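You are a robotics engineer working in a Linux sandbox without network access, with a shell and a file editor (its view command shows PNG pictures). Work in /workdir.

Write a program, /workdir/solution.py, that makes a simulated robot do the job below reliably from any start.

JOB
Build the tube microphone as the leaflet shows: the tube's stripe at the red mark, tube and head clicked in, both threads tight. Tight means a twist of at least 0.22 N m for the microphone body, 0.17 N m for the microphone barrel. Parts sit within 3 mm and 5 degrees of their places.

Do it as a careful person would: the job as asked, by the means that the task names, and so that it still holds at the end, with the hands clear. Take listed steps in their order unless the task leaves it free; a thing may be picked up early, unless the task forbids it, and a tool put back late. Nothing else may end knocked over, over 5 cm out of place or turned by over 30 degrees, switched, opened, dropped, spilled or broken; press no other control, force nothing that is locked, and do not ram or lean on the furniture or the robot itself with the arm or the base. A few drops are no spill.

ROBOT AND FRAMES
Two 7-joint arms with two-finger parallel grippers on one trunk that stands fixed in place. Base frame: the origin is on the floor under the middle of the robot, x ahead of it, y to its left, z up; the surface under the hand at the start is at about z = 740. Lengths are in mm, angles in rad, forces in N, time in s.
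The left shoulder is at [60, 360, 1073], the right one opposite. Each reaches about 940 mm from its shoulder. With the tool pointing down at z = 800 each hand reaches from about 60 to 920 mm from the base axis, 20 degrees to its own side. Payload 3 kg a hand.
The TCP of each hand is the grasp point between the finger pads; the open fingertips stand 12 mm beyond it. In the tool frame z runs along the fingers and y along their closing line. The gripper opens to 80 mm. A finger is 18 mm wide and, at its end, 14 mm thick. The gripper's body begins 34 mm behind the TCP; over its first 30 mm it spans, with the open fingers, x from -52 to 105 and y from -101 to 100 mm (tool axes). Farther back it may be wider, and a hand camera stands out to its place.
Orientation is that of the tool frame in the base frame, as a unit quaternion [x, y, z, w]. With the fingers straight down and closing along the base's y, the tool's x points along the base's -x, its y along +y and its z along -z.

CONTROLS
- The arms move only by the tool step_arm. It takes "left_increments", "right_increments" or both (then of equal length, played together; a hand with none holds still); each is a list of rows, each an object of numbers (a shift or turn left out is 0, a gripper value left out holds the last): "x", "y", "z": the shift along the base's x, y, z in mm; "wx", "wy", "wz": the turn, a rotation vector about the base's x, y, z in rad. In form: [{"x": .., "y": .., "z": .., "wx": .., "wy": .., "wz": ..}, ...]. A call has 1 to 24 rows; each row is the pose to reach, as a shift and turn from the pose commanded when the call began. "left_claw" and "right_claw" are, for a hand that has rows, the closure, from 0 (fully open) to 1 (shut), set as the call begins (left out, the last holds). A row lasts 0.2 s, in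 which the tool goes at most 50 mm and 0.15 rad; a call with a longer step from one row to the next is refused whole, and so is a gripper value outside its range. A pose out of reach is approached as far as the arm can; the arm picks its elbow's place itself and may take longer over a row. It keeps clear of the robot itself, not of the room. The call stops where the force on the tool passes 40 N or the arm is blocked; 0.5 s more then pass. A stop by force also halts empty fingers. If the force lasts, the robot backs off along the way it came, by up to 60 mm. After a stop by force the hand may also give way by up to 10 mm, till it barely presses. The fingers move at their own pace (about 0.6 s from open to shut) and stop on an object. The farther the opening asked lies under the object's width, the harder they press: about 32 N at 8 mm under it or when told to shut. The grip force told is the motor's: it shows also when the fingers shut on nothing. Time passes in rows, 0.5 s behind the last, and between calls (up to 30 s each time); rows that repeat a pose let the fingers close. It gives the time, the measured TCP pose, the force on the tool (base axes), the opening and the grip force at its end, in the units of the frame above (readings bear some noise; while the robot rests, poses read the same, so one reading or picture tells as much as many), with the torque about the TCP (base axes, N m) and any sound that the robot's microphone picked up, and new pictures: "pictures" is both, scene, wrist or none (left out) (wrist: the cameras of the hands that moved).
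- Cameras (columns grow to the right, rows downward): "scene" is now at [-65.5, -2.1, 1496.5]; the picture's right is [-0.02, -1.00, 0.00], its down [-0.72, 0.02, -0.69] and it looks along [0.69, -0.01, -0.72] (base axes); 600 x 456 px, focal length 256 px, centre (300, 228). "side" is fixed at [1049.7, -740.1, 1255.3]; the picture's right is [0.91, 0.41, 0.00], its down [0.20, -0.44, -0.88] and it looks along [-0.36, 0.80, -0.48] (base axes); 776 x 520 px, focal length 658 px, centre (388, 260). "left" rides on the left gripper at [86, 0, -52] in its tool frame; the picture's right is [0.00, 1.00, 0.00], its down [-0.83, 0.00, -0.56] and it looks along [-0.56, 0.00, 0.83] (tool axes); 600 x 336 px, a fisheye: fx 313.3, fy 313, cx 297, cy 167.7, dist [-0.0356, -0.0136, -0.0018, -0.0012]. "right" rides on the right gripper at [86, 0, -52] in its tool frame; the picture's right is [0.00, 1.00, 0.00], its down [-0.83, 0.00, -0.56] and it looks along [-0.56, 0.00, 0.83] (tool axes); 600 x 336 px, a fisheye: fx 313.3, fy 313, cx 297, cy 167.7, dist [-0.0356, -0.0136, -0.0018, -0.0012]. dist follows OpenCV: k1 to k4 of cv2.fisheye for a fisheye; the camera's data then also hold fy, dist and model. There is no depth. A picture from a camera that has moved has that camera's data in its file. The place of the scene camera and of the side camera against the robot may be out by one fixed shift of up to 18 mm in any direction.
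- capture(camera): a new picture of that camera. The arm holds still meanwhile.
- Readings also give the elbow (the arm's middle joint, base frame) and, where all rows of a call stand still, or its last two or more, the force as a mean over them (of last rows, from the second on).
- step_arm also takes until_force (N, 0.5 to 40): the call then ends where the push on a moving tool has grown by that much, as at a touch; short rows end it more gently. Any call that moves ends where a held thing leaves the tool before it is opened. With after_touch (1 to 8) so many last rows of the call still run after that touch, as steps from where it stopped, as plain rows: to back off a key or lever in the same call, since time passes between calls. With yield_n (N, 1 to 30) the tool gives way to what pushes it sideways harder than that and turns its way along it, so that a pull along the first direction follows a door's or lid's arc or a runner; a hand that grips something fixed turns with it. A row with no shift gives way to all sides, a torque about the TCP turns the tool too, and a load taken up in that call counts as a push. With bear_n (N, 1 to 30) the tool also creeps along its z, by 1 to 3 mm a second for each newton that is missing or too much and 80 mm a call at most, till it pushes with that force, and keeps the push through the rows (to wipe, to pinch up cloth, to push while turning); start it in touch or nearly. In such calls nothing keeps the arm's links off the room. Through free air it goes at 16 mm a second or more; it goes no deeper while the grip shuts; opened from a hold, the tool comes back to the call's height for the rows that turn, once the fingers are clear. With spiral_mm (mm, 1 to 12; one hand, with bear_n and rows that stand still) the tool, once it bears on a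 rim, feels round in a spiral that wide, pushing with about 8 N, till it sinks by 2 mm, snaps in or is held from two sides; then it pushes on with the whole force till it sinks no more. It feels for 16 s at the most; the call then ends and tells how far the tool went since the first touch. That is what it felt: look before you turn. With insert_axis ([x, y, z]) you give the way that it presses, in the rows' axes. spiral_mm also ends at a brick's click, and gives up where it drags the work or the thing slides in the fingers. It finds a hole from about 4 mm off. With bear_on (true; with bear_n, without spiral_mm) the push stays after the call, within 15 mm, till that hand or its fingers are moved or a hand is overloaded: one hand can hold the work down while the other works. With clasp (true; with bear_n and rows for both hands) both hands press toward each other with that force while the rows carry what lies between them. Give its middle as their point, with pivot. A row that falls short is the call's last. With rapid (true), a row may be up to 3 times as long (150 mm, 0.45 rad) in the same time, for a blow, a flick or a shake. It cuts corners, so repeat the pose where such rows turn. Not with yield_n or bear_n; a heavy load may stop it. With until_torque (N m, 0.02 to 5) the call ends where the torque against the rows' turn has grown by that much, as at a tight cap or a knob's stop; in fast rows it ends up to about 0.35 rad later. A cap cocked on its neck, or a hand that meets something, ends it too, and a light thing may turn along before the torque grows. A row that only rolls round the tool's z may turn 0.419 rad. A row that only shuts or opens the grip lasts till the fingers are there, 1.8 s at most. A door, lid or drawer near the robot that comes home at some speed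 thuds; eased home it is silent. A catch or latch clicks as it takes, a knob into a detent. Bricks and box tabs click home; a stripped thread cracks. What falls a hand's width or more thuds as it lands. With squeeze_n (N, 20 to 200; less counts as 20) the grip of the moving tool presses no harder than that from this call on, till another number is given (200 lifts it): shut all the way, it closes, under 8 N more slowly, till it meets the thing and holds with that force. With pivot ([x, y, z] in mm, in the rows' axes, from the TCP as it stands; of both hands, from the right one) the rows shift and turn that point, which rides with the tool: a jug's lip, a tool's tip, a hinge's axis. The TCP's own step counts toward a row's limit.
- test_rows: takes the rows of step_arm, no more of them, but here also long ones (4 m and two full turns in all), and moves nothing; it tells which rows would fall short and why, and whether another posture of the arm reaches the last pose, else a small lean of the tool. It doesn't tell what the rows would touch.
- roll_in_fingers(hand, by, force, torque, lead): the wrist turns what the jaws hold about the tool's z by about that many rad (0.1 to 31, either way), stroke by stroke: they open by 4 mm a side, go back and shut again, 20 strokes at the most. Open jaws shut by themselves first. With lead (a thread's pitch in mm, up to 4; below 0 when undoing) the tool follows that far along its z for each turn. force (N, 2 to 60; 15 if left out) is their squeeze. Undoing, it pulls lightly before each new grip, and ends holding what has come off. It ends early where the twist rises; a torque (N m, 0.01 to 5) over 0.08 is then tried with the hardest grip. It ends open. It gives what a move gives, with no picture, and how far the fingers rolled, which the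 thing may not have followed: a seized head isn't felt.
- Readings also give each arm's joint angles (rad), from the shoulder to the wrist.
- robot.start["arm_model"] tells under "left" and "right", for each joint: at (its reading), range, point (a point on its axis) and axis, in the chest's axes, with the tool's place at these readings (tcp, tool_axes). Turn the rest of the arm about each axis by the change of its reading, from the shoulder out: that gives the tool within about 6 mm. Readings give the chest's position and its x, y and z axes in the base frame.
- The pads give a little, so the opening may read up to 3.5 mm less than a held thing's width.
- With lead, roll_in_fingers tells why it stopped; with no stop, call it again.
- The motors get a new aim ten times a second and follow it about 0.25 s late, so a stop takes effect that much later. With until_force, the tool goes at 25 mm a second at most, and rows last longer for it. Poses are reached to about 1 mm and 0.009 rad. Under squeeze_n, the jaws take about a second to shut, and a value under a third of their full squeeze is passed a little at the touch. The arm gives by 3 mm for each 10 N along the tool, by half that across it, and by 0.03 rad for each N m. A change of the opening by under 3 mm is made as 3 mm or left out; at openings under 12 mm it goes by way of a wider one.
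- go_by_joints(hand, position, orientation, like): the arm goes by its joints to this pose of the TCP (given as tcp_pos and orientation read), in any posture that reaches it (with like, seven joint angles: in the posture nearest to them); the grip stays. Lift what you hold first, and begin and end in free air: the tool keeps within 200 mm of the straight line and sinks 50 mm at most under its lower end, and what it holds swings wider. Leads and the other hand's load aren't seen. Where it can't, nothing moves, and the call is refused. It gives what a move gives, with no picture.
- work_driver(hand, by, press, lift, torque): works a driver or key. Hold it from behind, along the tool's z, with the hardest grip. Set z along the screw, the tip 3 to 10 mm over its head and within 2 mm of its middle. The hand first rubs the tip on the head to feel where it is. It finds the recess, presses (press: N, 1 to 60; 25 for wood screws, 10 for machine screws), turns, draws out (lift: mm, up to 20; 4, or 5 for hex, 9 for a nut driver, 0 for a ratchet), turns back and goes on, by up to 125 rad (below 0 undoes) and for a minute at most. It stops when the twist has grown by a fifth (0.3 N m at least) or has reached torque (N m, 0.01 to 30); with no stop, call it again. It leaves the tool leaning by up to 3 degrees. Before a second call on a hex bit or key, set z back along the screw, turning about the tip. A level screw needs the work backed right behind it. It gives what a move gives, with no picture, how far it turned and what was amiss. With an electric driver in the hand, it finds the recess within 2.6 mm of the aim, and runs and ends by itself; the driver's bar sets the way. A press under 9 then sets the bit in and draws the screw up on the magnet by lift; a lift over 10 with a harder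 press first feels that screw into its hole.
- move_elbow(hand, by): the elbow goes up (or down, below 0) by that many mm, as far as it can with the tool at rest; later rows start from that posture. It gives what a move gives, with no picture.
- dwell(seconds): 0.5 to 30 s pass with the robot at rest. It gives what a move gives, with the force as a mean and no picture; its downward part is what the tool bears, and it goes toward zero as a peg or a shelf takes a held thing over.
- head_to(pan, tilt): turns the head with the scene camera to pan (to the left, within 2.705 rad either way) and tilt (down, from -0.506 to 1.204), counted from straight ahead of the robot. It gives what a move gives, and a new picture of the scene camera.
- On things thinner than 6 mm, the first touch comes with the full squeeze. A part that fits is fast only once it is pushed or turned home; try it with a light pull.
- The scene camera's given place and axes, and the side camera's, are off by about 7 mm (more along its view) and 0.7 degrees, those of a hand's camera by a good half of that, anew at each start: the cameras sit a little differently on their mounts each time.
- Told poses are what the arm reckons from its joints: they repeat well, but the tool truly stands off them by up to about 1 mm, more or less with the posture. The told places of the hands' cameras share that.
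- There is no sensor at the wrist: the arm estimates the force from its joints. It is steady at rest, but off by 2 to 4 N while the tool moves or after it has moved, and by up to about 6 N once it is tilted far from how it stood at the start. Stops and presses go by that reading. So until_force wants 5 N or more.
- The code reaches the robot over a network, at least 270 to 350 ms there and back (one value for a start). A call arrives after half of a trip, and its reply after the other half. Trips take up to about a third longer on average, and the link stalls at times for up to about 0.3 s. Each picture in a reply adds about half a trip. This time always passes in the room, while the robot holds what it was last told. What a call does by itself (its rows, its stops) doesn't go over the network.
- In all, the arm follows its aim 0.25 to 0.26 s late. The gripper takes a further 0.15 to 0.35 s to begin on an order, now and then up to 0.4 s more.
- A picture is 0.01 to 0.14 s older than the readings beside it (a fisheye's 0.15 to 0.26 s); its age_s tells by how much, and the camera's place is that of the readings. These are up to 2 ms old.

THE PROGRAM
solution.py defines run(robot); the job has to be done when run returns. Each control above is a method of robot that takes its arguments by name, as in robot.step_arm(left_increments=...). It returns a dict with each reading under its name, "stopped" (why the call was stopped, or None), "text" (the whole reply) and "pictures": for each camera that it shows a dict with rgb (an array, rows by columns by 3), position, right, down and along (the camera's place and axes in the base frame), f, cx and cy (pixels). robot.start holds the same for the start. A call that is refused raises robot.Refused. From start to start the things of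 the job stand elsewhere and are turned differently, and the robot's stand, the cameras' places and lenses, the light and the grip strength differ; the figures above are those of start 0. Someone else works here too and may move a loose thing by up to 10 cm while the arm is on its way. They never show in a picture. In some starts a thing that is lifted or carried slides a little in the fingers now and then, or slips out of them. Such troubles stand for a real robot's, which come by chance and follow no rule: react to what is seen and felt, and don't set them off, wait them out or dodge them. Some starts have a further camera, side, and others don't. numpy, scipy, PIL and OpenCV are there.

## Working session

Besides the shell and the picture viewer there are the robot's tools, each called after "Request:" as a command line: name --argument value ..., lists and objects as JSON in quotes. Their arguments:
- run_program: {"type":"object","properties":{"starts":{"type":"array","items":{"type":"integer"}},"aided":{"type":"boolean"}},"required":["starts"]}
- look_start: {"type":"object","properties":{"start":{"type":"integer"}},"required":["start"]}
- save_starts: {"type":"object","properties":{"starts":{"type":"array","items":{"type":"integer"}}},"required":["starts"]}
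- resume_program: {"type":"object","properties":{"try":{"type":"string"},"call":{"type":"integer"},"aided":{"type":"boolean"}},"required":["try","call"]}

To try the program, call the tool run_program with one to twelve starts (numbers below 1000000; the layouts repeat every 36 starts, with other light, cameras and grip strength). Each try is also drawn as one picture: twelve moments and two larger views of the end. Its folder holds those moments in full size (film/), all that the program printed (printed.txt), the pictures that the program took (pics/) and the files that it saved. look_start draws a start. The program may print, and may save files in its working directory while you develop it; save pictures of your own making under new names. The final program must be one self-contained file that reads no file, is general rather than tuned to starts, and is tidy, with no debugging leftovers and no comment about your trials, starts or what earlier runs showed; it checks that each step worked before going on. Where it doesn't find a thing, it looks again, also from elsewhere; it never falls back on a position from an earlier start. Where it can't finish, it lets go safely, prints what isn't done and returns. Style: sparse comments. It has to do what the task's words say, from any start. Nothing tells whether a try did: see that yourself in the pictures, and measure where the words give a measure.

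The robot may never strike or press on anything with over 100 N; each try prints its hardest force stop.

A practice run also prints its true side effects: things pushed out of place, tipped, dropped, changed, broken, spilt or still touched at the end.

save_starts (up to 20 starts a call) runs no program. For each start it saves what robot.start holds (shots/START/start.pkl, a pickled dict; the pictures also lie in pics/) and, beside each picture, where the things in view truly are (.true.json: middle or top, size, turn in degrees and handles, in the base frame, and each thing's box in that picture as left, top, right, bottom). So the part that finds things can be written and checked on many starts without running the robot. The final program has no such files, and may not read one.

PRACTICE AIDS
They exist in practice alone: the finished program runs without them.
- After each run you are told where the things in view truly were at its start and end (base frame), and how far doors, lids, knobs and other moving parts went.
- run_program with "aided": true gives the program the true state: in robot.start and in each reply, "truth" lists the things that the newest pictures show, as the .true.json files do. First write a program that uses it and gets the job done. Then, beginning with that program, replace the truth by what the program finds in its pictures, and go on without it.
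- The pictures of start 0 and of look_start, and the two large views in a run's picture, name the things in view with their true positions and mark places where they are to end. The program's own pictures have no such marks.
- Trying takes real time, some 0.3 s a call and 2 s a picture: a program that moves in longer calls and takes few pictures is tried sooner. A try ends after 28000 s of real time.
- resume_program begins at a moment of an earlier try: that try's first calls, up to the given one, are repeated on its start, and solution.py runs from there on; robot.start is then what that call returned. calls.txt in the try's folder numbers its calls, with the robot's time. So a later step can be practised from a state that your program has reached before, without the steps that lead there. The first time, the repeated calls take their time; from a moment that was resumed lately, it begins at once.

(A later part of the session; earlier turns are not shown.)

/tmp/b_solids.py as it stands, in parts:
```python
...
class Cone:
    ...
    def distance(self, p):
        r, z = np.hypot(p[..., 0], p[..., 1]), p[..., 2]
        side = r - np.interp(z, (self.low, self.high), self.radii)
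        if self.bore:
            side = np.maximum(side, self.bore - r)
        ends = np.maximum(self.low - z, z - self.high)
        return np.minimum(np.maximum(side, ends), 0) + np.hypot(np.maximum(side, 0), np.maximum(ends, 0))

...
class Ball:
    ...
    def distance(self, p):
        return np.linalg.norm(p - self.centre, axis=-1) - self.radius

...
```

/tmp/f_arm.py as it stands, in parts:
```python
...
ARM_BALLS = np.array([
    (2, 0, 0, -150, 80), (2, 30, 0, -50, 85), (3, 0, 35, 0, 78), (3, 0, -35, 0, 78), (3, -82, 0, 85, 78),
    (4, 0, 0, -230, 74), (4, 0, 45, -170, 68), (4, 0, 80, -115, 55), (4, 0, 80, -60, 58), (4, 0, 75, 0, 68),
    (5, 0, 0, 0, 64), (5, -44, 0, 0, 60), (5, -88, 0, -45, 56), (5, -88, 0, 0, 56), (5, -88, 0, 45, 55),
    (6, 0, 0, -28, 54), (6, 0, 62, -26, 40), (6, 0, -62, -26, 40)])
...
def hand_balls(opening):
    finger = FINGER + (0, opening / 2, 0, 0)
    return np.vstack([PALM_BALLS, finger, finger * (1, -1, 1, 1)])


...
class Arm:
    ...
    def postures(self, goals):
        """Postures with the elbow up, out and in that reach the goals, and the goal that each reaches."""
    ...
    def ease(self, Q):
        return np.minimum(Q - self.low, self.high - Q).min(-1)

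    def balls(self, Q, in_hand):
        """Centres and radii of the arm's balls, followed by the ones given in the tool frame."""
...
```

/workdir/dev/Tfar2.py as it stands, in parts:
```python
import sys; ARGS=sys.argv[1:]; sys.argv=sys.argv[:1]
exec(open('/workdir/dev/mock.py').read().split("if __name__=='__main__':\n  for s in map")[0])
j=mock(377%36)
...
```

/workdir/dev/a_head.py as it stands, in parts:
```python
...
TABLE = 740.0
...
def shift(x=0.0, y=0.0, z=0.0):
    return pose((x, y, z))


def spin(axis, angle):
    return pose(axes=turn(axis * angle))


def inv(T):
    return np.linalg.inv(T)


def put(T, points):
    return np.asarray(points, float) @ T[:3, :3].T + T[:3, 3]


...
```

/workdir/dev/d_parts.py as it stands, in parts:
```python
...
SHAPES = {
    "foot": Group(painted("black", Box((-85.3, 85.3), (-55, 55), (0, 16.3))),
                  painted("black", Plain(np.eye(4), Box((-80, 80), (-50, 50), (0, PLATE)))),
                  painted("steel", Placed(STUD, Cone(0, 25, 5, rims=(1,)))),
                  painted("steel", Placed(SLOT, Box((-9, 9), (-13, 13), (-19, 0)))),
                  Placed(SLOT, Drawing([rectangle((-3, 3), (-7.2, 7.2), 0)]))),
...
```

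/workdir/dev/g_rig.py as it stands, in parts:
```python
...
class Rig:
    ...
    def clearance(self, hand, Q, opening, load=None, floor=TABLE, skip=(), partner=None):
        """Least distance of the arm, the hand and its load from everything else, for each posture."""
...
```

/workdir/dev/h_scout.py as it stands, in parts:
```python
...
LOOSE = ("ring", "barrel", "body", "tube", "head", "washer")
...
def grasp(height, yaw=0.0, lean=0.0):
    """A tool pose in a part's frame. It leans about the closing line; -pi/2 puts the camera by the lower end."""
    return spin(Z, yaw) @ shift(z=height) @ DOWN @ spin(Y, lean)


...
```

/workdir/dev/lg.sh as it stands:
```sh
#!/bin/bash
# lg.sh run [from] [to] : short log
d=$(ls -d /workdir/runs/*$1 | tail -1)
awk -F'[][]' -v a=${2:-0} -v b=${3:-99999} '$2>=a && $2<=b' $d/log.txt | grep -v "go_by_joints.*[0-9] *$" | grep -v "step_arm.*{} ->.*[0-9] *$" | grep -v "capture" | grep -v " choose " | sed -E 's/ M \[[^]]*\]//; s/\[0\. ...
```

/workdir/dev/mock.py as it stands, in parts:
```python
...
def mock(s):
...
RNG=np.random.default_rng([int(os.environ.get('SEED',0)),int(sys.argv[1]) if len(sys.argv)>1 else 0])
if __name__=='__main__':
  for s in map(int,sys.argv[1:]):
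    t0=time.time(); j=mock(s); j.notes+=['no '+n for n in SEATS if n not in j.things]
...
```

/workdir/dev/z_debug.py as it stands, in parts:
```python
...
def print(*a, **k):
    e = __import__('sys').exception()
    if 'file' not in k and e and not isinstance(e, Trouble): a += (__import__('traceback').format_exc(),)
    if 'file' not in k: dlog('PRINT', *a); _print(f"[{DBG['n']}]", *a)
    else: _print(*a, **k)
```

```bash
cd /workdir/dev; cat > Tfar3.py <<'EOF'
import sys; ARGS=sys.argv[1:]; sys.argv=sys.argv[:1]
exec(open('/workdir/dev/mock.py').read().split("if __name__=='__main__':\n  for s in map")[0])
j=mock(377%36); j.caution=0
for n in ('foot',*LOOSE): j.things.pop(n,None)
T=shift(873,-41,TABLE); hand='right'; arm=j.arms[hand]
L=j.things['leaflet']
for lean in (0.7,0.8,0.85,0.9):
  best=[]
  for yaw in np.radians(np.arange(0,360,7.5)):
    G=T@grasp(18,yaw)@shift(-6)@spin(Y,lean)
    Q,_=arm.postures(G[None])
    for q in Q:
        c,r=arm.balls([q],hand_balls(51)); n=len(ARM_BALLS)
        d=SHAPES['leaflet'].distance(put(inv(L),c[0,:n]))-0.85*r[:n]
        best.append((round(float(d.min()),1),int(d.argmin()),round(np.degrees(yaw)),q.round(2),round(float(arm.ease(q)),2),round(float(j.clearance(hand,q[None],51,skip=('leaflet','left'))[0]),1)))
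  best.sort(key=lambda b:-b[0])
  print(lean,len(best))
  for b in best[:6]: print('   ',b)
EOF
OMP_NUM_THREADS=1 python3 Tfar3.py
```

```text
0.7 50
    (-9.7, 2, 210, array([-0.12,  1.7 ,  1.12,  0.8 , -1.53,  0.47, -2.86]), 0.03, 5.2)
    (-10.5, 3, 218, array([ 0.24,  1.38,  0.25,  0.9 ,  0.18,  0.22, -3.75]), -0.1, 5.3)
    (-10.8, 3, 225, array([0.21, 1.4 , 0.31, 0.86, 0.26, 0.3 , 2.3 ]), -0.22, 5.3)
    (-11.4, 3, 210, array([ 0.3 ,  1.37,  0.15,  0.93,  0.1 ,  0.16, -3.48]), 0.17, 5.3)
    (-12.0, 2, 202, array([-0.09,  1.66,  1.05,  0.8 , -1.63,  0.49, -2.6 ]), 0.07, 5.2)
    (-12.3, 2, 202, array([ 0.36,  1.37,  0.02,  0.94,  0.01,  0.14, -3.18]), 0.36, 5.3)
0.8 50
    (-7.7, 2, 225, array([0.15, 1.42, 0.44, 0.91, 0.3 , 0.19, 2.15]), -0.07, 4.9)
    (-9.6, 2, 210, array([-0.13,  1.72,  1.09,  0.8 , -1.61,  0.35, -2.78]), 0.01, 4.8)
    (-9.9, 3, 218, array([ 0.18,  1.41,  0.37,  0.94,  0.17,  0.08, -3.86]), -0.21, 4.9)
    (-11.9, 2, 232, array([0.14, 1.43, 0.45, 0.84, 0.39, 0.32, 1.95]), 0.12, 4.9)
    (-12.4, 2, 232, array([-0.09,  1.64,  0.97,  0.82, -0.64,  0.36, -3.85]), -0.2, 4.8)
    (-13.0, 2, 225, array([-0.08,  1.61,  0.89,  0.86, -0.77,  0.26, -3.56]), 0.09, 4.7)
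0.85 50
    (-8.6, 2, 225, array([0.11, 1.44, 0.53, 0.92, 0.29, 0.14, 2.08]), -0.0, 1.8)
    (-9.1, 2, 232, array([-0.12,  1.68,  1.03,  0.84, -0.67,  0.32, -3.88]), -0.23, 1.7)
    (-10.9, 2, 232, array([0.11, 1.45, 0.52, 0.86, 0.42, 0.28, 1.87]), 0.21, 1.8)
    (-11.3, 2, 218, array([ 0.15,  1.43,  0.45,  0.95,  0.15,  0.03, -3.91]), -0.26, 1.8)
    (-12.7, 2, 225, array([-0.1 ,  1.64,  0.92,  0.87, -0.77,  0.21, -3.59]), 0.05, 1.7)
    (-14.7, 2, 180, array([ 0.01,  1.54,  0.83,  0.82, -1.99,  0.59, -1.75]), 0.19, 1.7)
0.9 51
    (-5.8, 2, 232, array([-0.14,  1.71,  1.09,  0.85, -0.69,  0.29, -3.92]), -0.28, -1.3)
    (-10.7, 2, 225, array([0.06, 1.47, 0.63, 0.94, 0.27, 0.09, 2.01]), 0.07, -1.3)
    (-10.9, 2, 232, array([0.07, 1.47, 0.6 , 0.88, 0.44, 0.25, 1.78]), 0.26, -1.3)
    (-11.7, 2, 240, array([-0.12,  1.72,  1.13,  0.78, -0.52,  0.43,  2.09]), -0.02, -1.3)
    (-12.0, 2, 225, array([-0.11,  1.67,  0.96,  0.87, -0.79,  0.16, -3.63]), 0.02, -1.3)
    (-13.9, 2, 180, array([ 0.01,  1.53,  0.81,  0.84, -2.08,  0.58, -1.65]), 0.19, -1.3)
```

```bash
cd /workdir/dev; W=210 ./lg.sh 072_start285 54 210 | grep -v " fit " | tail -48; echo ------; W=210 ./lg.sh 072_start360 625 700 | head -70
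```

```text
[54] t128 dwell right {'seconds': 2} -> [ 400.5 -520.1 1129.8] F [-1. -0.3 -3.7] w 80.1 0.0 
[54] PRINT Trouble with the washer: TEST DROP of the washer.
[82] best washer q 0.32 [764.49 682.02 761.65] hd 162 tilt 90
[87] best tube q 0.42 [642.58 188.89 757.92] hd -97 tilt 96
[87] spot tube True [642.4 188.84 757.54] hd -97 tilt 96
[87] confirm tube True [642.4 188.84 757.54] hd -97 tilt 96 TRUE tube [642.0, 166.0, 756.0] yaw -33.0 tilt 96 z [732.0, 779.0]
[92] best washer q 0.56 [537.34 -14.55 780.88] hd 82 tilt 86
[92] spot washer True [537.34 -14.55 780.88] hd 82 tilt 86
[92] confirm washer True [537.34 -14.55 780.88] hd 82 tilt 86 TRUE washer [969.0, 371.0, 762.0] yaw 44.0 tilt 90 z [735.0, 789.0]
[95] t226 step_arm left {'left_claw': 0.26} -> [ 399.8 519.6 1129.9] F [ 2.8 -0.8 -0.9] w 59.1 0.1 
[98] best washer q 0.15 [567.66 24.08 754.4 ] hd -0 tilt 6
[98] best washer q 0.15 [561.84 28.24 754.3 ] hd 0 tilt 3
[98] spot washer False [537.34 -14.55 780.88] hd 82 tilt 86
[98] PRINT Trouble with the washer: the washer isn't where it was.
[131] best washer q 0.31 [765.79 680.6 761.6 ] hd 150 tilt 90
[136] spot tube True [642.84 188.35 757.29] hd -95 tilt 96
[136] confirm tube True [642.84 188.35 757.29] hd -95 tilt 96 TRUE tube [642.0, 166.0, 756.0] yaw -33.0 tilt 96 z [732.0, 779.0]
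[138] best washer q 0.45 [529.36 38.3 788.88] hd 173 tilt 83
[138] spot washer True [529.36 38.3 788.88] hd 173 tilt 83
[138] confirm washer True [529.36 38.3 788.88] hd 173 tilt 83 TRUE washer [969.0, 371.0, 762.0] yaw 44.0 tilt 90 z [735.0, 789.0]
[142] spot washer True [522.65 35.22 791.17] hd 174 tilt 81
[144] best washer q 0.42 [521.19 24.74 774.47] hd 174 tilt 90
[144] spot washer True [521.42 34.08 791.84] hd 176 tilt 82
[145] t340 step_arm left {'left_claw': 1.0} -> [474.3 57.9 865. ] F [ 0. -0.5 0.3] w 0.0 29.8 
[150] t351 step_arm left [ -4.66 0.6 -29.63 0. 0. 0. ] {'until_force': 8} -> [507.6 -96. 758.1] F [-0.9 -0.5 0.3] w 0.0 29.6 
[151] t354 step_arm left [ 0. 60. 0. 0. 0. 0.] {'until_force': 10} -> [507.4 -36.4 758.4] F [ 0.8 0.5 -1.7] w 0.0 29.2 
[153] t358 step_arm left {'left_claw': 0.0} -> [519.4 -37.3 837.8] F [-0.3 0. -0.7] w 80.1 0.1 
[154] best washer q 0.20 [541.6 53.59 761.33] hd 84 tilt 90
[154] best washer q 0.12 [624.99 71.52 761.32] hd 7 tilt 90
[154] spot washer False [521.42 76.08 791.84] hd 176 tilt 82
[154] push_clear washer 
[155] t363 step_arm left {'left_claw': 0.26} -> [519.4 -37.3 837.8] F [-0.3 -0.1 -0.7] w 59.1 0.0 
[159] best washer q 0.09 [548.86 99.21 761.56] hd -98 tilt 90
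[159] best washer q 0.10 [561.6 112.47 761.49] hd -95 tilt 90
[159] spot washer False [521.42 76.08 791.84] hd 176 tilt 82
[159] PRINT Trouble with the washer: the washer isn't where it was.
[187] foot_course [589.34 36.43 740. ] hd 172 tilt 0 -> [(6, 10, '[767.75 12.55 740. ] hd 172 tilt 0'), (4, 6, '[727.07 -63.17 740. ] hd 131 tilt 0')]
[188] t457 step_arm right {'right_claw': 0.68} -> [ 685.6 -335.1 1070.2] F [-2. 0.3 -0.6] w 25.5 0.1 
[191] sight_work [588.64 35.72 740.08] hd 172 tilt 0 TRUE foot [590.0, 37.0, 762.0] yaw 172.0 tilt 0 z [740.0, 785.0]
[194] sight_work [588.66 35.65 740.5 ] hd 172 tilt 0 TRUE foot [590.0, 37.0, 762.0] yaw 172.0 tilt 0 z [740.0, 785.0]
[198] t473 step_arm right [ 1.64 11.87 -21.94 0. 0. 0. ] {'until_force': 12} -> [619.5 32.4 776.4] F [-0.5 -0.9 0.2] w 25.5 0.1 
[199] t474 step_arm right {'right_claw': 1.0} -> [619.3 32.5 776.6] F [-1. -0.8 0.5] w 9.6 38.1 
[206] t484 step_arm right [17.83 -2.47 -0. 0. 0. 0. ] {} -> [713.7 20.7 774.4] F [-5.2 -4. -1.4] w 9.6 37.5 stopped in row 3 (right hand): the force on the tool passed its limit at 40 N (the readings are from a
[207] t487 step_arm right {'right_claw': 0.68} -> [713.7 20.8 774.5] F [-0.2 0.7 -1. ] w 25.5 0.1 
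[208] PRINT Trouble with the washer: stopped in row 3 (right hand): the force on the tool passed its limit at 40 N (the readings are from after the stop); the commanded pose is now the measured one.
------
[625] t1446 step_arm left {'left_claw': 0.68} -> [703. 3.1 998.7] F [-0.7 1.4 -0.2] w 26.0 0.1 
[627] fit shield sight 0.76 at [591.39 330.92 742.04] moved [ 0.79 -0.54 -0. ] [-0.07 0.01 -0.29]
[630] fit shield sight 0.84 at [591.16 330.95 742.04] moved [-0.23 0.03 0. ] [-0.04 0.04 -0.07]
[634] t1458 step_arm left [ -0.03 -0.05 -25. 0. 0. 0. ] {'until_force': 12} -> [591.2 331.1 954. ] F [-0.5 1.1 0.8] w 26.0 0.1 
[635] t1460 step_arm left {'left_claw': 1.0} -> [591.2 331.1 954.1] F [-0.3 1.2 1. ] w 10.1 36.1 
[639] fit shield seek_held 0.75 at [622.29 -16.37 807.17] moved [ 0.71 -0.01 0.68] [-0. 0. -0.]
[639] check_load left shield at [ -0.01 0.71 212.68] z [-0. -0. -1.] TRUE shield [622.0, -15.0, 917.0] yaw 15.0 tilt 0 z [807.0, 1028.0]
[639] fit group <lambda> 0.64 at [672.77 -1.7 739.86] moved [-0.02 -2.47 -0.14] [-0. 0. -0.22]
[639] sight_work [672.77 -1.7 739.86] hd -166 tilt 0 TRUE foot [673.0, -3.0, 762.0] yaw -166.0 tilt 0 z [740.0, 785.0]
[641] fit shield seek_held 0.78 at [621.76 -13.71 790.26] moved [ 0.08 -0.02 0.03] [-0. 0. -0.]
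[641] check_load left shield at [ -0.03 0.79 212.71] z [-0. -0. -1.] TRUE shield [621.0, -13.0, 901.0] yaw 14.0 tilt 0 z [790.0, 1011.0]
[641] fit group <lambda> 0.63 at [673.26 -2.61 739.9 ] moved [-0.25 1. -0.1 ] [-0. 0. -0.13]
[641] sight_work [673.26 -2.61 739.9 ] hd -166 tilt 0 TRUE foot [673.0, -3.0, 762.0] yaw -166.0 tilt 0 z [740.0, 785.0]
[643] fit shield seek_held 0.77 at [621.73 -16.04 782.89] moved [-0.09 -0.01 0.14] [-0. 0. -0.]
[643] check_load left shield at [ -0.04 0.69 212.85] z [-0. -0. -1.] TRUE shield [621.0, -15.0, 893.0] yaw 14.0 tilt 0 z [783.0, 1004.0]
[643] fit group <lambda> 0.63 at [673.14 -2.72 739.92] moved [ 0.14 0.08 -0.08] [-0. 0. -0.08]
[643] sight_work [673.14 -2.72 739.92] hd -166 tilt 0 TRUE foot [673.0, -3.0, 762.0] yaw -166.0 tilt 0 z [740.0, 785.0]
[645] t1474 step_arm left [ 0. 0. -25. 0. 0. 0.] {'until_force': 7} -> [622.6 -16.1 991.2] F [-1.1 0.8 0.8] w 10.1 36.0 stopped in row 4 (left hand): felt; 
[645] height left shield 18.7
[646] t1476 step_arm left [ -0.62 -0.37 -20.66 -0. -0. -0. ] {'until_force': 10} -> [622.4 -16.7 990.8] F [ 0.3 -0.6 0.3] w 10.1 35.9 stopped in row 5 (left hand): felt; 
[646] height left shield 18.3
[647] t1478 step_arm left [ -0.42 0.23 -20.26 -0. 0. -0. ] {'until_force': 10} -> [622.6 -16.2 991. ] F [ 0.1 0.4 -0.5] w 10.1 36.2 stopped in row 5 (left hand): felt; 
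[647] height left shield 18.5
[648] t1495 step_arm left {'bear_n': 10, 'spiral_mm': 3, 'insert_axis': [0, 0, -1]} -> [623.2 -14.1 990.8] F [-1.6 -1. 5.8] w 10.1 36.4 the left tool went since the first touch: [0.3, 2.2, -0.1] 
[648] height left shield 18.3
[650] PRINT Trouble with the shield: the shield doesn't go on.
[653] fit shield seek_held 0.66 at [621.61 -14.39 806.58] moved [ 0.95 -0.11 1.37] [0. 0. 0.]
[653] check_load left shield at [ -0.14 1.64 214.23] z [-0. -0. -1.] TRUE shield [621.0, -13.0, 919.0] yaw 14.0 tilt 1 z [808.0, 1030.0]
[653] fit group <lambda> 0.66 at [673. -2.6 739.89] moved [ 0.11 -0.15 -0.11] [-0. 0. -0.06]
[653] sight_work [673. -2.6 739.89] hd -166 tilt 0 TRUE foot [673.0, -3.0, 762.0] yaw -166.0 tilt 0 z [740.0, 785.0]
[655] fit shield seek_held 0.68 at [621.66 -14.08 789.43] moved [ 0.43 -0. 0.36] [0. 0. 0.]
[655] check_load left shield at [ -0.14 2.08 214.59] z [-0. 0. -1.] TRUE shield [621.0, -14.0, 902.0] yaw 14.0 tilt 1 z [792.0, 1013.0]
[655] fit group <lambda> 0.65 at [672.95 -2.65 739.91] moved [ 0.06 0.03 -0.09] [-0. 0. 0.23]
[655] sight_work [672.95 -2.65 739.91] hd -166 tilt 0 TRUE foot [673.0, -3.0, 762.0] yaw -166.0 tilt 0 z [740.0, 785.0]
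[657] fit shield seek_held 0.78 at [623.58 -16.56 784.04] moved [-0.26 -0.01 -0.76] [0. 0. 0.]
[657] check_load left shield at [ -0.15 1.81 213.83] z [-0. 0. -1.] TRUE shield [622.0, -15.0, 896.0] yaw 15.0 tilt 1 z [785.0, 1007.0]
[657] fit group <lambda> 0.67 at [673.07 -2.79 739.91] moved [-0.08 0.16 -0.09] [-0. 0. -0.01]
[657] sight_work [673.07 -2.79 739.91] hd -166 tilt 0 TRUE foot [673.0, -3.0, 762.0] yaw -166.0 tilt 0 z [740.0, 785.0]
[659] t1510 step_arm left [ 0. 0. -25. 0. 0. 0.] {'until_force': 7} -> [622.2 -17.6 990.7] F [-0.2 0.9 -0.3] w 10.1 36.3 stopped in row 5 (left hand): felt; 
[659] height left shield 16.9
[660] t1512 step_arm left [ -0.52 0.13 -18.93 -0. -0. -0. ] {'until_force': 10} -> [622.4 -16.7 990.6] F [0.4 0.5 0.2] w 10.1 35.8 stopped in row 5 (left hand): felt; 
[660] height left shield 16.8
[661] t1514 step_arm left [ -0.72 -0.77 -18.83 0. -0. -0. ] {'until_force': 10} -> [622.5 -17.9 990.6] F [-0.1 1.8 1.2] w 10.1 35.9 stopped in row 5 (left hand): felt; 
[661] height left shield 16.8
[662] t1531 step_arm left {'bear_n': 10, 'spiral_mm': 3, 'insert_axis': [0, 0, -1]} -> [622.2 -15.5 990.4] F [-1.4 -0.9 7.3] w 10.1 35.7 the left tool went since the first touch: [-0.2, 2.7, -0.1] 
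[662] height left shield 16.6
[664] PRINT Trouble with the shield: the shield doesn't go on.
[667] t1542 step_arm right {'right_claw': 0.64} -> [ 400.3 -520.3 1130.3] F [-0.7 -1.7 -2.3] w 28.3 0.1 
[668] fit shield seek_held 0.51 at [ 703.27 -329.32 749.94] moved [ 1.34 0.02 -0.62] [0. 0. 0.]
[668] fit shield <genexpr> 0.42 at [ 703.65 -332.48 746.87] moved [ 0.16 -0.05 -2.37] [0. 0. 0.]
[668] fit shield <genexpr> 0.32 at [ 704.41 -335.41 743.84] moved [-0.58 -0.11 -3.14] [ 0. 0. -0.]
[668] fit shield <genexpr> 0.25 at [ 704.2 -338.62 741.11] moved [-2.31 -0.11 -4.29] [ 0. -0. -0.]
[668] fit shield <genexpr> 0.27 at [ 705.63 -344.03 735.75] moved [-3.65 -0.05 -1.66] [ 0. -0. -0.]
[668] check_load left shield at [ -0.13 3.16 213.21] z [-0. 0. -1.] TRUE shield [664.0, -260.0, 828.0] yaw -61.0 tilt 45 z [743.0, 913.0]
[672] fit shield seek_held 0.79 at [ 705.37 -326.82 751.31] moved [ 3.04 0.13 -1.81] [-0. 1.33 0. ]
[674] fit shield seek_held 0.69 at [ 705.51 -328.38 751.22] moved [ 2.41 1.08 -0.73] [-0. 1.04 0. ]
[677] t1556 step_arm right [ -8.5 15.54 -17.65 0. 0. 0. ] {'until_force': 12} -> [ 669.5 -268.9 830. ] F [ 0.3 -1.7 -0.6] w 28.3 0.1 
[678] t1558 step_arm right {'right_claw': 0.99} -> [ 669.7 -269. 830.2] F [ 0.6 -1.9 -0.5] w 13.4 35.7 
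[679] t1560 step_arm left {'left_claw': 0.0} -> [ 627.8 -199.9 901.2] F [ 0.4 1.9 -0.4] w 80.0 0.1 
[680] hand_over left 
[681] fit shield seek_held 0.45 at [ 705.99 -330.65 750.64] moved [ 2.15 -0.32 -0.75] [ 0. -0. -0.]
[681] fit shield <genexpr> 0.44 at [ 705.49 -329.9 750.66] moved [ 1.49 -0.25 -6.13] [ 0. 0. -0.]
[681] fit shield <genexpr> 0.39 at [ 703.17 -326.43 750.93] moved [-1.64 0.07 -8.37] [-0. 0. -0.]
[681] fit shield <genexpr> 0.18 at [ 699.67 -319.87 747.92] moved [-4.74 -0.06 -5.98] [ 0. -0. -0.]
[681] fit shield <genexpr> 0.20 at [ 697.37 -315.73 742.4 ] moved [-4.18 -0.02 -3.72] [ 0. -0. -0.]
[681] check_load right shield at [ -5.25 0.32 106.15] z [-1. 0. -0.] TRUE shield [664.0, -260.0, 828.0] yaw -61.0 tilt 45 z [743.0, 913.0]
[688] t1581 step_arm right [ -0.41 -0.02 -68.2 -0. -0. -0. ] {'until_force': 6} -> [ 626.6 -274. 755.7] F [-0.4 -2.2 0.6] w 13.2 36.0 stopped in row 19 (right hand): felt; 
[689] t1583 step_arm right {'right_claw': 0.63} -> [ 626.6 -274.1 755.7] F [-0.5 -2.2 0.8] w 29.4 0.1 
[690] put_down right 
[692] spot shield True [ 678.85 -363.01 749.52] hd 120 tilt 91
```

```bash
cd /workdir/dev; W=210 ./lg.sh 072_start364 395 680 | grep -v " fit " | grep -v "step_arm" | head -90; echo ------; W=210 ./lg.sh 072_start399 355 395 | head -50
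```

```text
[397] best ring q 0.55 [489.87 137.76 740. ] hd 0 tilt 0
[405] spot ring True [490.6 137.78 740. ] hd 0 tilt 0
[405] confirm ring True [490.6 137.78 740. ] hd 0 tilt 0 TRUE ring [528.0, 195.0, 832.0] yaw -8.0 tilt 37 z [812.0, 852.0]
[408] spot ring True [490.75 138.05 740. ] hd 0 tilt 0
[411] best ring q 0.44 [490.24 137.73 740. ] hd 0 tilt 0
[411] spot ring True [490.21 137.7 740. ] hd 0 tilt 0
[413] spot ring True [490.76 138.21 740. ] hd 0 tilt 0
[416] spot ring True [490.31 137.94 740. ] hd 0 tilt 0
[427] check_load left ring at [ 0. -0. 17.] z [-0.43 -0. -0.9 ] TRUE ring [734.0, 144.0, 916.0] yaw -40.0 tilt 180 z [910.0, 922.0]
[427] sight_work [763.03 151.16 739.84] hd 16 tilt 0 TRUE foot [762.0, 151.0, 762.0] yaw 17.0 tilt 0 z [740.0, 785.0]
[429] check_load left ring at [ 0. -0. 17.] z [-0.43 -0. -0.9 ] TRUE ring [733.0, 143.0, 897.0] yaw -41.0 tilt 180 z [891.0, 903.0]
[429] sight_work [763.08 151.64 739.78] hd 17 tilt 0 TRUE foot [762.0, 151.0, 762.0] yaw 17.0 tilt 0 z [740.0, 785.0]
[431] check_load left ring at [ 0. -0. 17.] z [-0.43 -0. -0.9 ] TRUE ring [734.0, 144.0, 890.0] yaw -40.0 tilt 179 z [884.0, 897.0]
[431] sight_work [762.97 151.12 739.83] hd 17 tilt 0 TRUE foot [762.0, 151.0, 762.0] yaw 17.0 tilt 0 z [740.0, 785.0]
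[433] height left ring 30.4
[436] sight_work [762.89 151.73 739.85] hd 17 tilt 0 TRUE foot [762.0, 151.0, 762.0] yaw 17.0 tilt 0 z [740.0, 785.0]
[436] stands_at ring inf TRUE ring [733.0, 143.0, 868.0] yaw -41.0 tilt 171 z [859.0, 877.0]
[436] PRINT Trouble with the ring: the ring doesn't sit in its place.
[439] sight_work [762.21 151.06 739.78] hd 17 tilt 0 TRUE foot [762.0, 151.0, 762.0] yaw 17.0 tilt 0 z [740.0, 785.0]
[439] stands_at ring inf TRUE ring [733.0, 143.0, 868.0] yaw -41.0 tilt 171 z [859.0, 877.0]
[442] sight_work [762.1 150.81 739.81] hd 17 tilt 0 TRUE foot [762.0, 151.0, 762.0] yaw 17.0 tilt 0 z [740.0, 785.0]
[446] pluck_ring True
[447] check_load left ring at [-0. 0. 14.] z [-0. 0. -1.] TRUE ring [733.0, 143.0, 913.0] yaw -41.0 tilt 171 z [904.0, 922.0]
[451] put_down left 
[454] spot ring True [650.62 -89.9 740. ] hd -150 tilt 0
[457] spot ring True [650.73 -89.87 740. ] hd -150 tilt 0
[467] check_load left ring at [-0. 0. 14.] z [-0. 0. -1.] TRUE ring [734.0, 144.0, 916.0] yaw -59.0 tilt 180 z [910.0, 922.0]
[467] sight_work [762.68 150.32 740.02] hd 17 tilt 0 TRUE foot [762.0, 151.0, 762.0] yaw 17.0 tilt 0 z [740.0, 785.0]
[469] check_load left ring at [-0. 0. 14.] z [-0. 0. -1.] TRUE ring [733.0, 143.0, 897.0] yaw -58.0 tilt 180 z [891.0, 904.0]
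[469] sight_work [762.43 151.09 739.81] hd 17 tilt 0 TRUE foot [762.0, 151.0, 762.0] yaw 17.0 tilt 0 z [740.0, 785.0]
[471] check_load left ring at [-0. 0. 14.] z [-0. 0. -1.] TRUE ring [733.0, 144.0, 891.0] yaw -59.0 tilt 180 z [885.0, 897.0]
[471] sight_work [762.5 150.79 740. ] hd 17 tilt 0 TRUE foot [762.0, 151.0, 762.0] yaw 17.0 tilt 0 z [740.0, 785.0]
[473] height left ring 30.4
[476] sight_work [762.35 151.14 739.95] hd 17 tilt 0 TRUE foot [762.0, 151.0, 762.0] yaw 17.0 tilt 0 z [740.0, 785.0]
[476] stands_at ring 2.7 TRUE ring [733.0, 143.0, 844.0] yaw -59.0 tilt 180 z [838.0, 850.0]
[476] DONE ring True TRUE ring [733.0, 143.0, 844.0] yaw -59.0 tilt 180 z [838.0, 850.0]
[476] CHECKPOINT barrel
[482] spot barrel True [636.91 39.6 765.98] hd 103 tilt 90
[485] spot barrel True [637.01 39.53 766.04] hd 103 tilt 90
[497] check_load right barrel at [ 0.07 0.1 25.36] z [-0.99 0. 0.15] TRUE barrel [638.0, 85.0, 843.0] yaw -61.0 tilt 45 z [788.0, 899.0]
[511] hand_over right 
[512] check_load left barrel at [-0.07 0.08 75.7 ] z [-0. -0. -1.] TRUE barrel [637.0, 85.0, 843.0] yaw -61.0 tilt 45 z [787.0, 898.0]
[522] check_load left barrel at [ 0.1 0.02 75.74] z [ 0. -0. -1.] TRUE barrel [734.0, 144.0, 960.0] yaw -64.0 tilt 0 z [908.0, 1012.0]
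[522] sight_work [761.79 150.59 739.84] hd 17 tilt 0 TRUE foot [762.0, 151.0, 762.0] yaw 17.0 tilt 0 z [740.0, 785.0]
[524] check_load left barrel at [ 0.13 -0.03 75.85] z [ 0. -0. -1.] TRUE barrel [733.0, 143.0, 943.0] yaw -64.0 tilt 0 z [890.0, 995.0]
[524] sight_work [762.16 150.5 739.81] hd 17 tilt 0 TRUE foot [762.0, 151.0, 762.0] yaw 17.0 tilt 0 z [740.0, 785.0]
[526] check_load left barrel at [ 0.02 -0.04 75.73] z [ 0. 0. -1.] TRUE barrel [733.0, 143.0, 935.0] yaw -64.0 tilt 0 z [883.0, 987.0]
[526] sight_work [762.18 150.9 739.81] hd 17 tilt 0 TRUE foot [762.0, 151.0, 762.0] yaw 17.0 tilt 0 z [740.0, 785.0]
[528] height left barrel 3.4
[528] height left barrel 3.4
[528] height left barrel 3.4
[528] height left barrel 3.4
[529] t1140 roll_in_fingers left {'by': 15.71, 'force': 15, 'torque': 0.27, 'lead': 1.5} -> [732.8 141.5 878.1] F [-0.4 0.7 -1.3] w 65.1 0.1 fingers rolled: 15.708 strokes: 7
[530] t1166 roll_in_fingers left {'by': 15.71, 'force': 15, 'torque': 0.27, 'lead': 1.5} -> [732.9 141.1 877.6] F [-0.4 0.1 -1. ] w 65.0 0.0 fingers rolled: 2.862 strokes: 4 stopped: the twist at the wrist rose
[541] tighten left True [-0.03, -0.03, 0.1, 0.11, 0.19, 0.47, 0.42, 0.63]
[543] sight_work [762.44 150.49 739.74] hd 17 tilt 0 TRUE foot [762.0, 152.0, 762.0] yaw 17.0 tilt 0 z [740.0, 785.0]
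[543] stands_at barrel 0.3 TRUE barrel [733.0, 143.0, 851.0] yaw -77.0 tilt 0 z [799.0, 903.0]
[543] DONE barrel True TRUE barrel [733.0, 143.0, 851.0] yaw -77.0 tilt 0 z [799.0, 903.0]
[543] CHECKPOINT head
[548] spot head True [520.32 356.59 765.18] hd -13 tilt 90
[551] spot head True [520.24 356.67 765.43] hd -13 tilt 90
[558] check_load left head at [0.07 0.23 0.2 ] z [-0.73 -0.68 -0. ] TRUE head [507.0, 359.0, 790.0] yaw -112.0 tilt 90 z [765.0, 816.0]
[563] put_down left 
[569] best head q 0.61 [560.91 -24.19 764.05] hd -43 tilt 66
[569] spot head True [560.91 -24.19 764.05] hd -43 tilt 66
[572] spot head True [560.93 -23.53 764.25] hd -43 tilt 67
[575] spot head True [560.83 -23.48 764.37] hd -43 tilt 67
[582] check_load right head at [-0.27 0.35 0.23] z [-0.81 -0.43 -0.4 ] TRUE head [553.0, -17.0, 785.0] yaw -137.0 tilt 67 z [744.0, 825.0]
[587] put_down right 
[590] best head q 0.40 [583.95 -16.36 764.5 ] hd 30 tilt 134
[590] spot head True [583.95 -16.36 764.5 ] hd 30 tilt 134
[593] best head q 0.52 [585.04 -15.78 764.89] hd 31 tilt 67
[593] spot head True [585.04 -15.78 764.89] hd 31 tilt 67
[597] spot head True [584.48 -16.12 764.67] hd 31 tilt 67
[600] spot head True [584.56 -15.99 764.59] hd 31 tilt 67
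[607] check_load right head at [-0.34 -0.12 0.1 ] z [-0.92 0.01 -0.4 ] TRUE head [575.0, -22.0, 784.0] yaw -54.0 tilt 67 z [742.0, 826.0]
[612] put_down right 
[615] best head q 0.32 [577.03 -7.87 764.81] hd 31 tilt 91
[615] best head q 0.54 [577.54 -7.77 764.52] hd 30 tilt 66
[615] spot head True [577.54 -7.77 764.52] hd 30 tilt 66
[618] spot head True [577.07 -8.26 764.35] hd 30 tilt 66
[621] spot head True [577.26 -8.32 764.39] hd 30 tilt 67
[628] check_load right head at [-0.22 0.05 0.2 ] z [-0.92 -0. -0.4 ] TRUE head [567.0, -14.0, 785.0] yaw -54.0 tilt 67 z [743.0, 827.0]
[633] put_down right 
[636] best head q 0.35 [576.73 -7.55 764.17] hd 30 tilt 96
[636] spot head True [576.73 -7.55 764.17] hd 30 tilt 96
[638] best head q 0.54 [577.16 -7.8 764.99] hd 30 tilt 67
[638] spot head True [577.16 -7.8 764.99] hd 30 tilt 67
[638] PRINT Trouble with the head: no hand can take the head.
[668] spot head True [577.4 -8.84 765.2 ] hd 30 tilt 66
------
[356] fit tube held_in 0.67 at [691.12 -26.24 834.42] moved [-1.25 -0.76 0.73] [-0. 0.49 -0. ]
[356] fit tube held_in 0.74 at [690.64 -26.11 832.59] moved [ 0.55 -1.26 0.66] [ 0. 1.31 -0. ]
[356] fit tube held_in 0.66 at [690.1 -24.93 832.74] moved [ 1.2 -0.17 1.13] [-0. 0.44 0. ]
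[356] fit tube held_in 0.70 at [689.44 -26.69 833.59] moved [-0.2 1.72 1.1 ] [-0. 1.35 0. ]
[356] fit tube held_in 0.74 at [690.87 -25.79 835.32] moved [-1.47 0.33 0.64] [ 0. -0.51 0. ]
[356] fit tube held_in 0.67 at [691.12 -26.24 834.42] moved [-1.25 -0.76 0.73] [-0. 0.49 -0. ]
[356] fit tube held_in 0.70 at [691.55 -25.38 832.94] moved [-0.43 -1.28 0.99] [0. 1.2 0. ]
[356] fit tube held_in 0.74 at [690.64 -26.11 832.59] moved [ 0.55 -1.26 0.66] [ 0. 1.31 -0. ]
[356] fit tube held_in 0.76 at [690.31 -25.28 832.19] moved [ 1.38 -0.85 0.68] [-0. 1.77 0. ]
[356] fit tube held_in 0.66 at [690.1 -24.93 832.74] moved [ 1.2 -0.17 1.13] [-0. 0.44 0. ]
[356] fit tube held_in 0.74 at [689.26 -25.46 832.79] moved [0.94 1.48 0.83] [-0. 1.01 -0. ]
[356] fit tube held_in 0.70 at [689.44 -26.69 833.59] moved [-0.2 1.72 1.1 ] [-0. 1.35 0. ]
[356] fit tube held_in 0.75 at [689.8 -26.6 834.87] moved [-0.95 1.34 0.59] [-0. -0.25 -0. ]
[356] fit tube held_in 0.74 at [690.87 -25.79 835.32] moved [-1.47 0.33 0.64] [ 0. -0.51 0. ]
[356] stripe 78.4 0.74 [(306, 1.2), (271, 0.97), (232, 1.17), (194, 1.0), (157, 0.97), (116, 0.75), (79, 0.96), (36, 1.29), (354, 1.21)]
[363] fit tube seek_held 0.50 at [ 620.22 -125.12 866.99] moved [ 0.23 -0.11 -2.84] [ 0. 0. -0.]
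[363] check_load left tube at [-0.46 2.08 32.8 ] z [-0.02 0. -1. ] TRUE tube [619.0, -124.0, 884.0] yaw 107.0 tilt 1 z [848.0, 920.0]
[363] fit group <lambda> 0.74 at [ 593.7 -111.15 740.09] moved [-0.67 -0.01 0.09] [0. 0. 0.21]
[363] sight_work [ 593.7 -111.15 740.09] hd 153 tilt 0 TRUE foot [594.0, -112.0, 762.0] yaw 152.0 tilt 0 z [740.0, 785.0]
[365] fit tube seek_held 0.49 at [ 620.31 -126.01 847.03] moved [ 0.46 -0.04 -0.14] [ 0. 0. -0.]
[365] check_load left tube at [-0.59 2.52 32.67] z [-0.02 0. -1. ] TRUE tube [619.0, -125.0, 864.0] yaw 107.0 tilt 0 z [828.0, 900.0]
[365] fit group <lambda> 0.75 at [ 593.66 -110.99 740.11] moved [ 0.11 -0.12 0.11] [ 0. -0. 0.09]
[365] sight_work [ 593.66 -110.99 740.11] hd 153 tilt 0 TRUE foot [594.0, -112.0, 762.0] yaw 152.0 tilt 0 z [740.0, 785.0]
[367] fit tube seek_held 0.64 at [ 620.5 -125.53 841.04] moved [ 0.53 0.06 -0.76] [-0. 0. 0.]
[367] check_load left tube at [-0.64 3.06 31.92] z [-0.02 0. -1. ] TRUE tube [619.0, -124.0, 857.0] yaw 107.0 tilt 0 z [821.0, 894.0]
[367] fit group <lambda> 0.76 at [ 593.72 -110.9 740.11] moved [-0.02 -0.12 0.11] [ 0. 0. -0.16]
[367] sight_work [ 593.72 -110.9 740.11] hd 153 tilt 0 TRUE foot [594.0, -112.0, 762.0] yaw 152.0 tilt 0 z [740.0, 785.0]
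[369] t768 step_arm left [ 0. 0. -21. 0. 0. 0.] {'until_force': 7} -> [ 619.7 -124.5 860.1] F [-0.9 -2.6 1.2] w 25.5 30.7 stopped in row 7 (left hand): felt; 
[369] height left tube 7.3
[370] t770 step_arm left [-0.47 1.18 -9.32 0. -0. -0. ] {'until_force': 10} -> [ 619.6 -124.3 860.1] F [-1.6 -0.5 2.4] w 25.5 31.2 stopped in row 6 (left hand): felt; 
[370] height left tube 7.3
[371] t772 step_arm left [-0.37 0.98 -9.32 0.01 0. -0. ] {'until_force': 10} -> [ 619.7 -124.3 860.1] F [-2. 0.6 2.4] w 25.5 30.5 stopped in row 6 (left hand): felt; 
[371] height left tube 7.3
[372] t780 step_arm left {'bear_n': 10, 'spiral_mm': 3, 'insert_axis': [0, 0, -1]} -> [ 621.1 -125.1 859.9] F [-1.9 1.3 2.4] w 25.5 31.1 the left tool went since the first touch: [1.1, -0.5, 0.1] stopped in row
[372] height left tube 7.1
[373] PRINT Trouble with the tube: the tube doesn't go on.
[377] t790 step_arm right {'right_claw': 0.39} -> [ 399.8 -519.6 1130.3] F [ 3.4 -0.4 -1. ] w 48.9 0.1 
[378] fit tube seek_held 0.66 at [569.93 74.19 832.06] moved [-0.16 -0.06 0.37] [ 0. 0. -0.]
[378] check_load left tube at [-2.96 -0.07 32.3 ] z [-0.02 0. -1. ] TRUE tube [570.0, 84.0, 847.0] yaw -106.0 tilt 45 z [807.0, 886.0]
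```

```bash
cd /workdir/runs; ls -d 0[5-7]*_start* | sed 's/_start.*//' | sort | uniq -c | tr '\n' ' '; echo; cat 05[5-9]*_start*/printed.txt 06*_start*/printed.txt 07[02]*_start*/printed.txt | grep Trouble | sed -E 's/^\[[0-9]+\] //; s/stopped in row.*/FORCE/' | sort | uniq -c | sort -rn; grep -l "shield doesn't go on" */printed.txt
```

```text
      1 050       1 051       1 052       1 053       1 054      12 055      12 057      12 058      12 059      12 060       4 062       4 063      12 064       3 065       3 066      12 067       2 068      12 069       2 070      12 071       8 072 
     57 Trouble with the washer: no hand can take the washer.
     23 Trouble with the ring: the ring doesn't sit in its place.
     22 Trouble with the body: the body isn't where it was.
     21 Trouble with the body: no hand can take the body.
     11 Trouble with the body: the body has slipped out of the fingers.
      9 Trouble with the washer: the washer doesn't go on.
      8 Trouble with the washer: the washer isn't where it was.
      8 Trouble with the head: the head has slipped out of the fingers.
      8 Trouble with the foot: the foot isn't where it was.
      8 Trouble with the foot: FORCE
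      7 Trouble with the shield: the shield isn't to be seen.
      7 Trouble with the head: the fingers didn't get hold of the head.
      6 Trouble with the washer: there is no room to set the washer down.
      6 Trouble with the tube: the tube isn't where it was.
      5 Trouble with the shield: the shield doesn't go on.
      4 Trouble with the washer: the foot isn't where it was.
      4 Trouble with the tube: no pick.
      4 Trouble with the ring: the fingers didn't get hold of the ring.
      4 Trouble with the body: TEST DROP of the body.
      4 Trouble with the barrel: the barrel has slipped out of the fingers.
      3 Trouble with the washer: TEST DROP of the washer.
      3 Trouble with the tube: no hand can take the tube.
      3 Trouble with the ring: the ring has slipped out of the fingers.
      2 Trouble with the tube: the tube has slipped out of the fingers.
      2 Trouble with the shield: the shield has slipped out of the fingers.
      2 Trouble with the ring: the ring doesn't go on.
      2 Trouble with the ring: TEST DROP of the ring.
      2 Trouble with the head: the head doesn't click in.
      2 Trouble with the head: no hand can take the head.
      2 Trouble with the body: not taken.
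      2 Trouble with the barrel: the barrel isn't where it was.
      1 Trouble with the washer: the washer doesn't sit in its place.
      1 Trouble with the washer: the right arm can't get there.
      1 Trouble with the washer: the fingers didn't get hold of the foot.
      1 Trouble with the washer: FORCE
      1 Trouble with the washer: 'washer'. Traceback (most recent call last):
      1 Trouble with the tube: the tube doesn't sit in its place.
      1 Trouble with the tube: the tube doesn't go on.
      1 Trouble with the tube: the left arm can't get there.
      1 Trouble with the tube: the fingers didn't get hold of the tube.
      1 Trouble with the ring: the ring isn't where it was.
      1 Trouble with the ring: no hand can take the ring.
      1 Trouble with the head: the left arm fell short.
      1 Trouble with the head: the head isn't where it was.
      1 Trouble with the head: TEST DROP of the head.
      1 Trouble with the body: the right arm can't get there.
      1 Trouble with the body: the foot isn't where it was.
      1 Trouble with the body: the body doesn't get tight.
      1 Trouble with the body: 'body'. Traceback (most recent call last):
      1 Trouble with the barrel: the body has slipped out of the fingers.
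      1 Trouble with the barrel: 'body'. Traceback (most recent call last):
022_start150/printed.txt
022_start151/printed.txt
022_start152/printed.txt
059_start336/printed.txt
059_start352/printed.txt
072_start360/printed.txt
```

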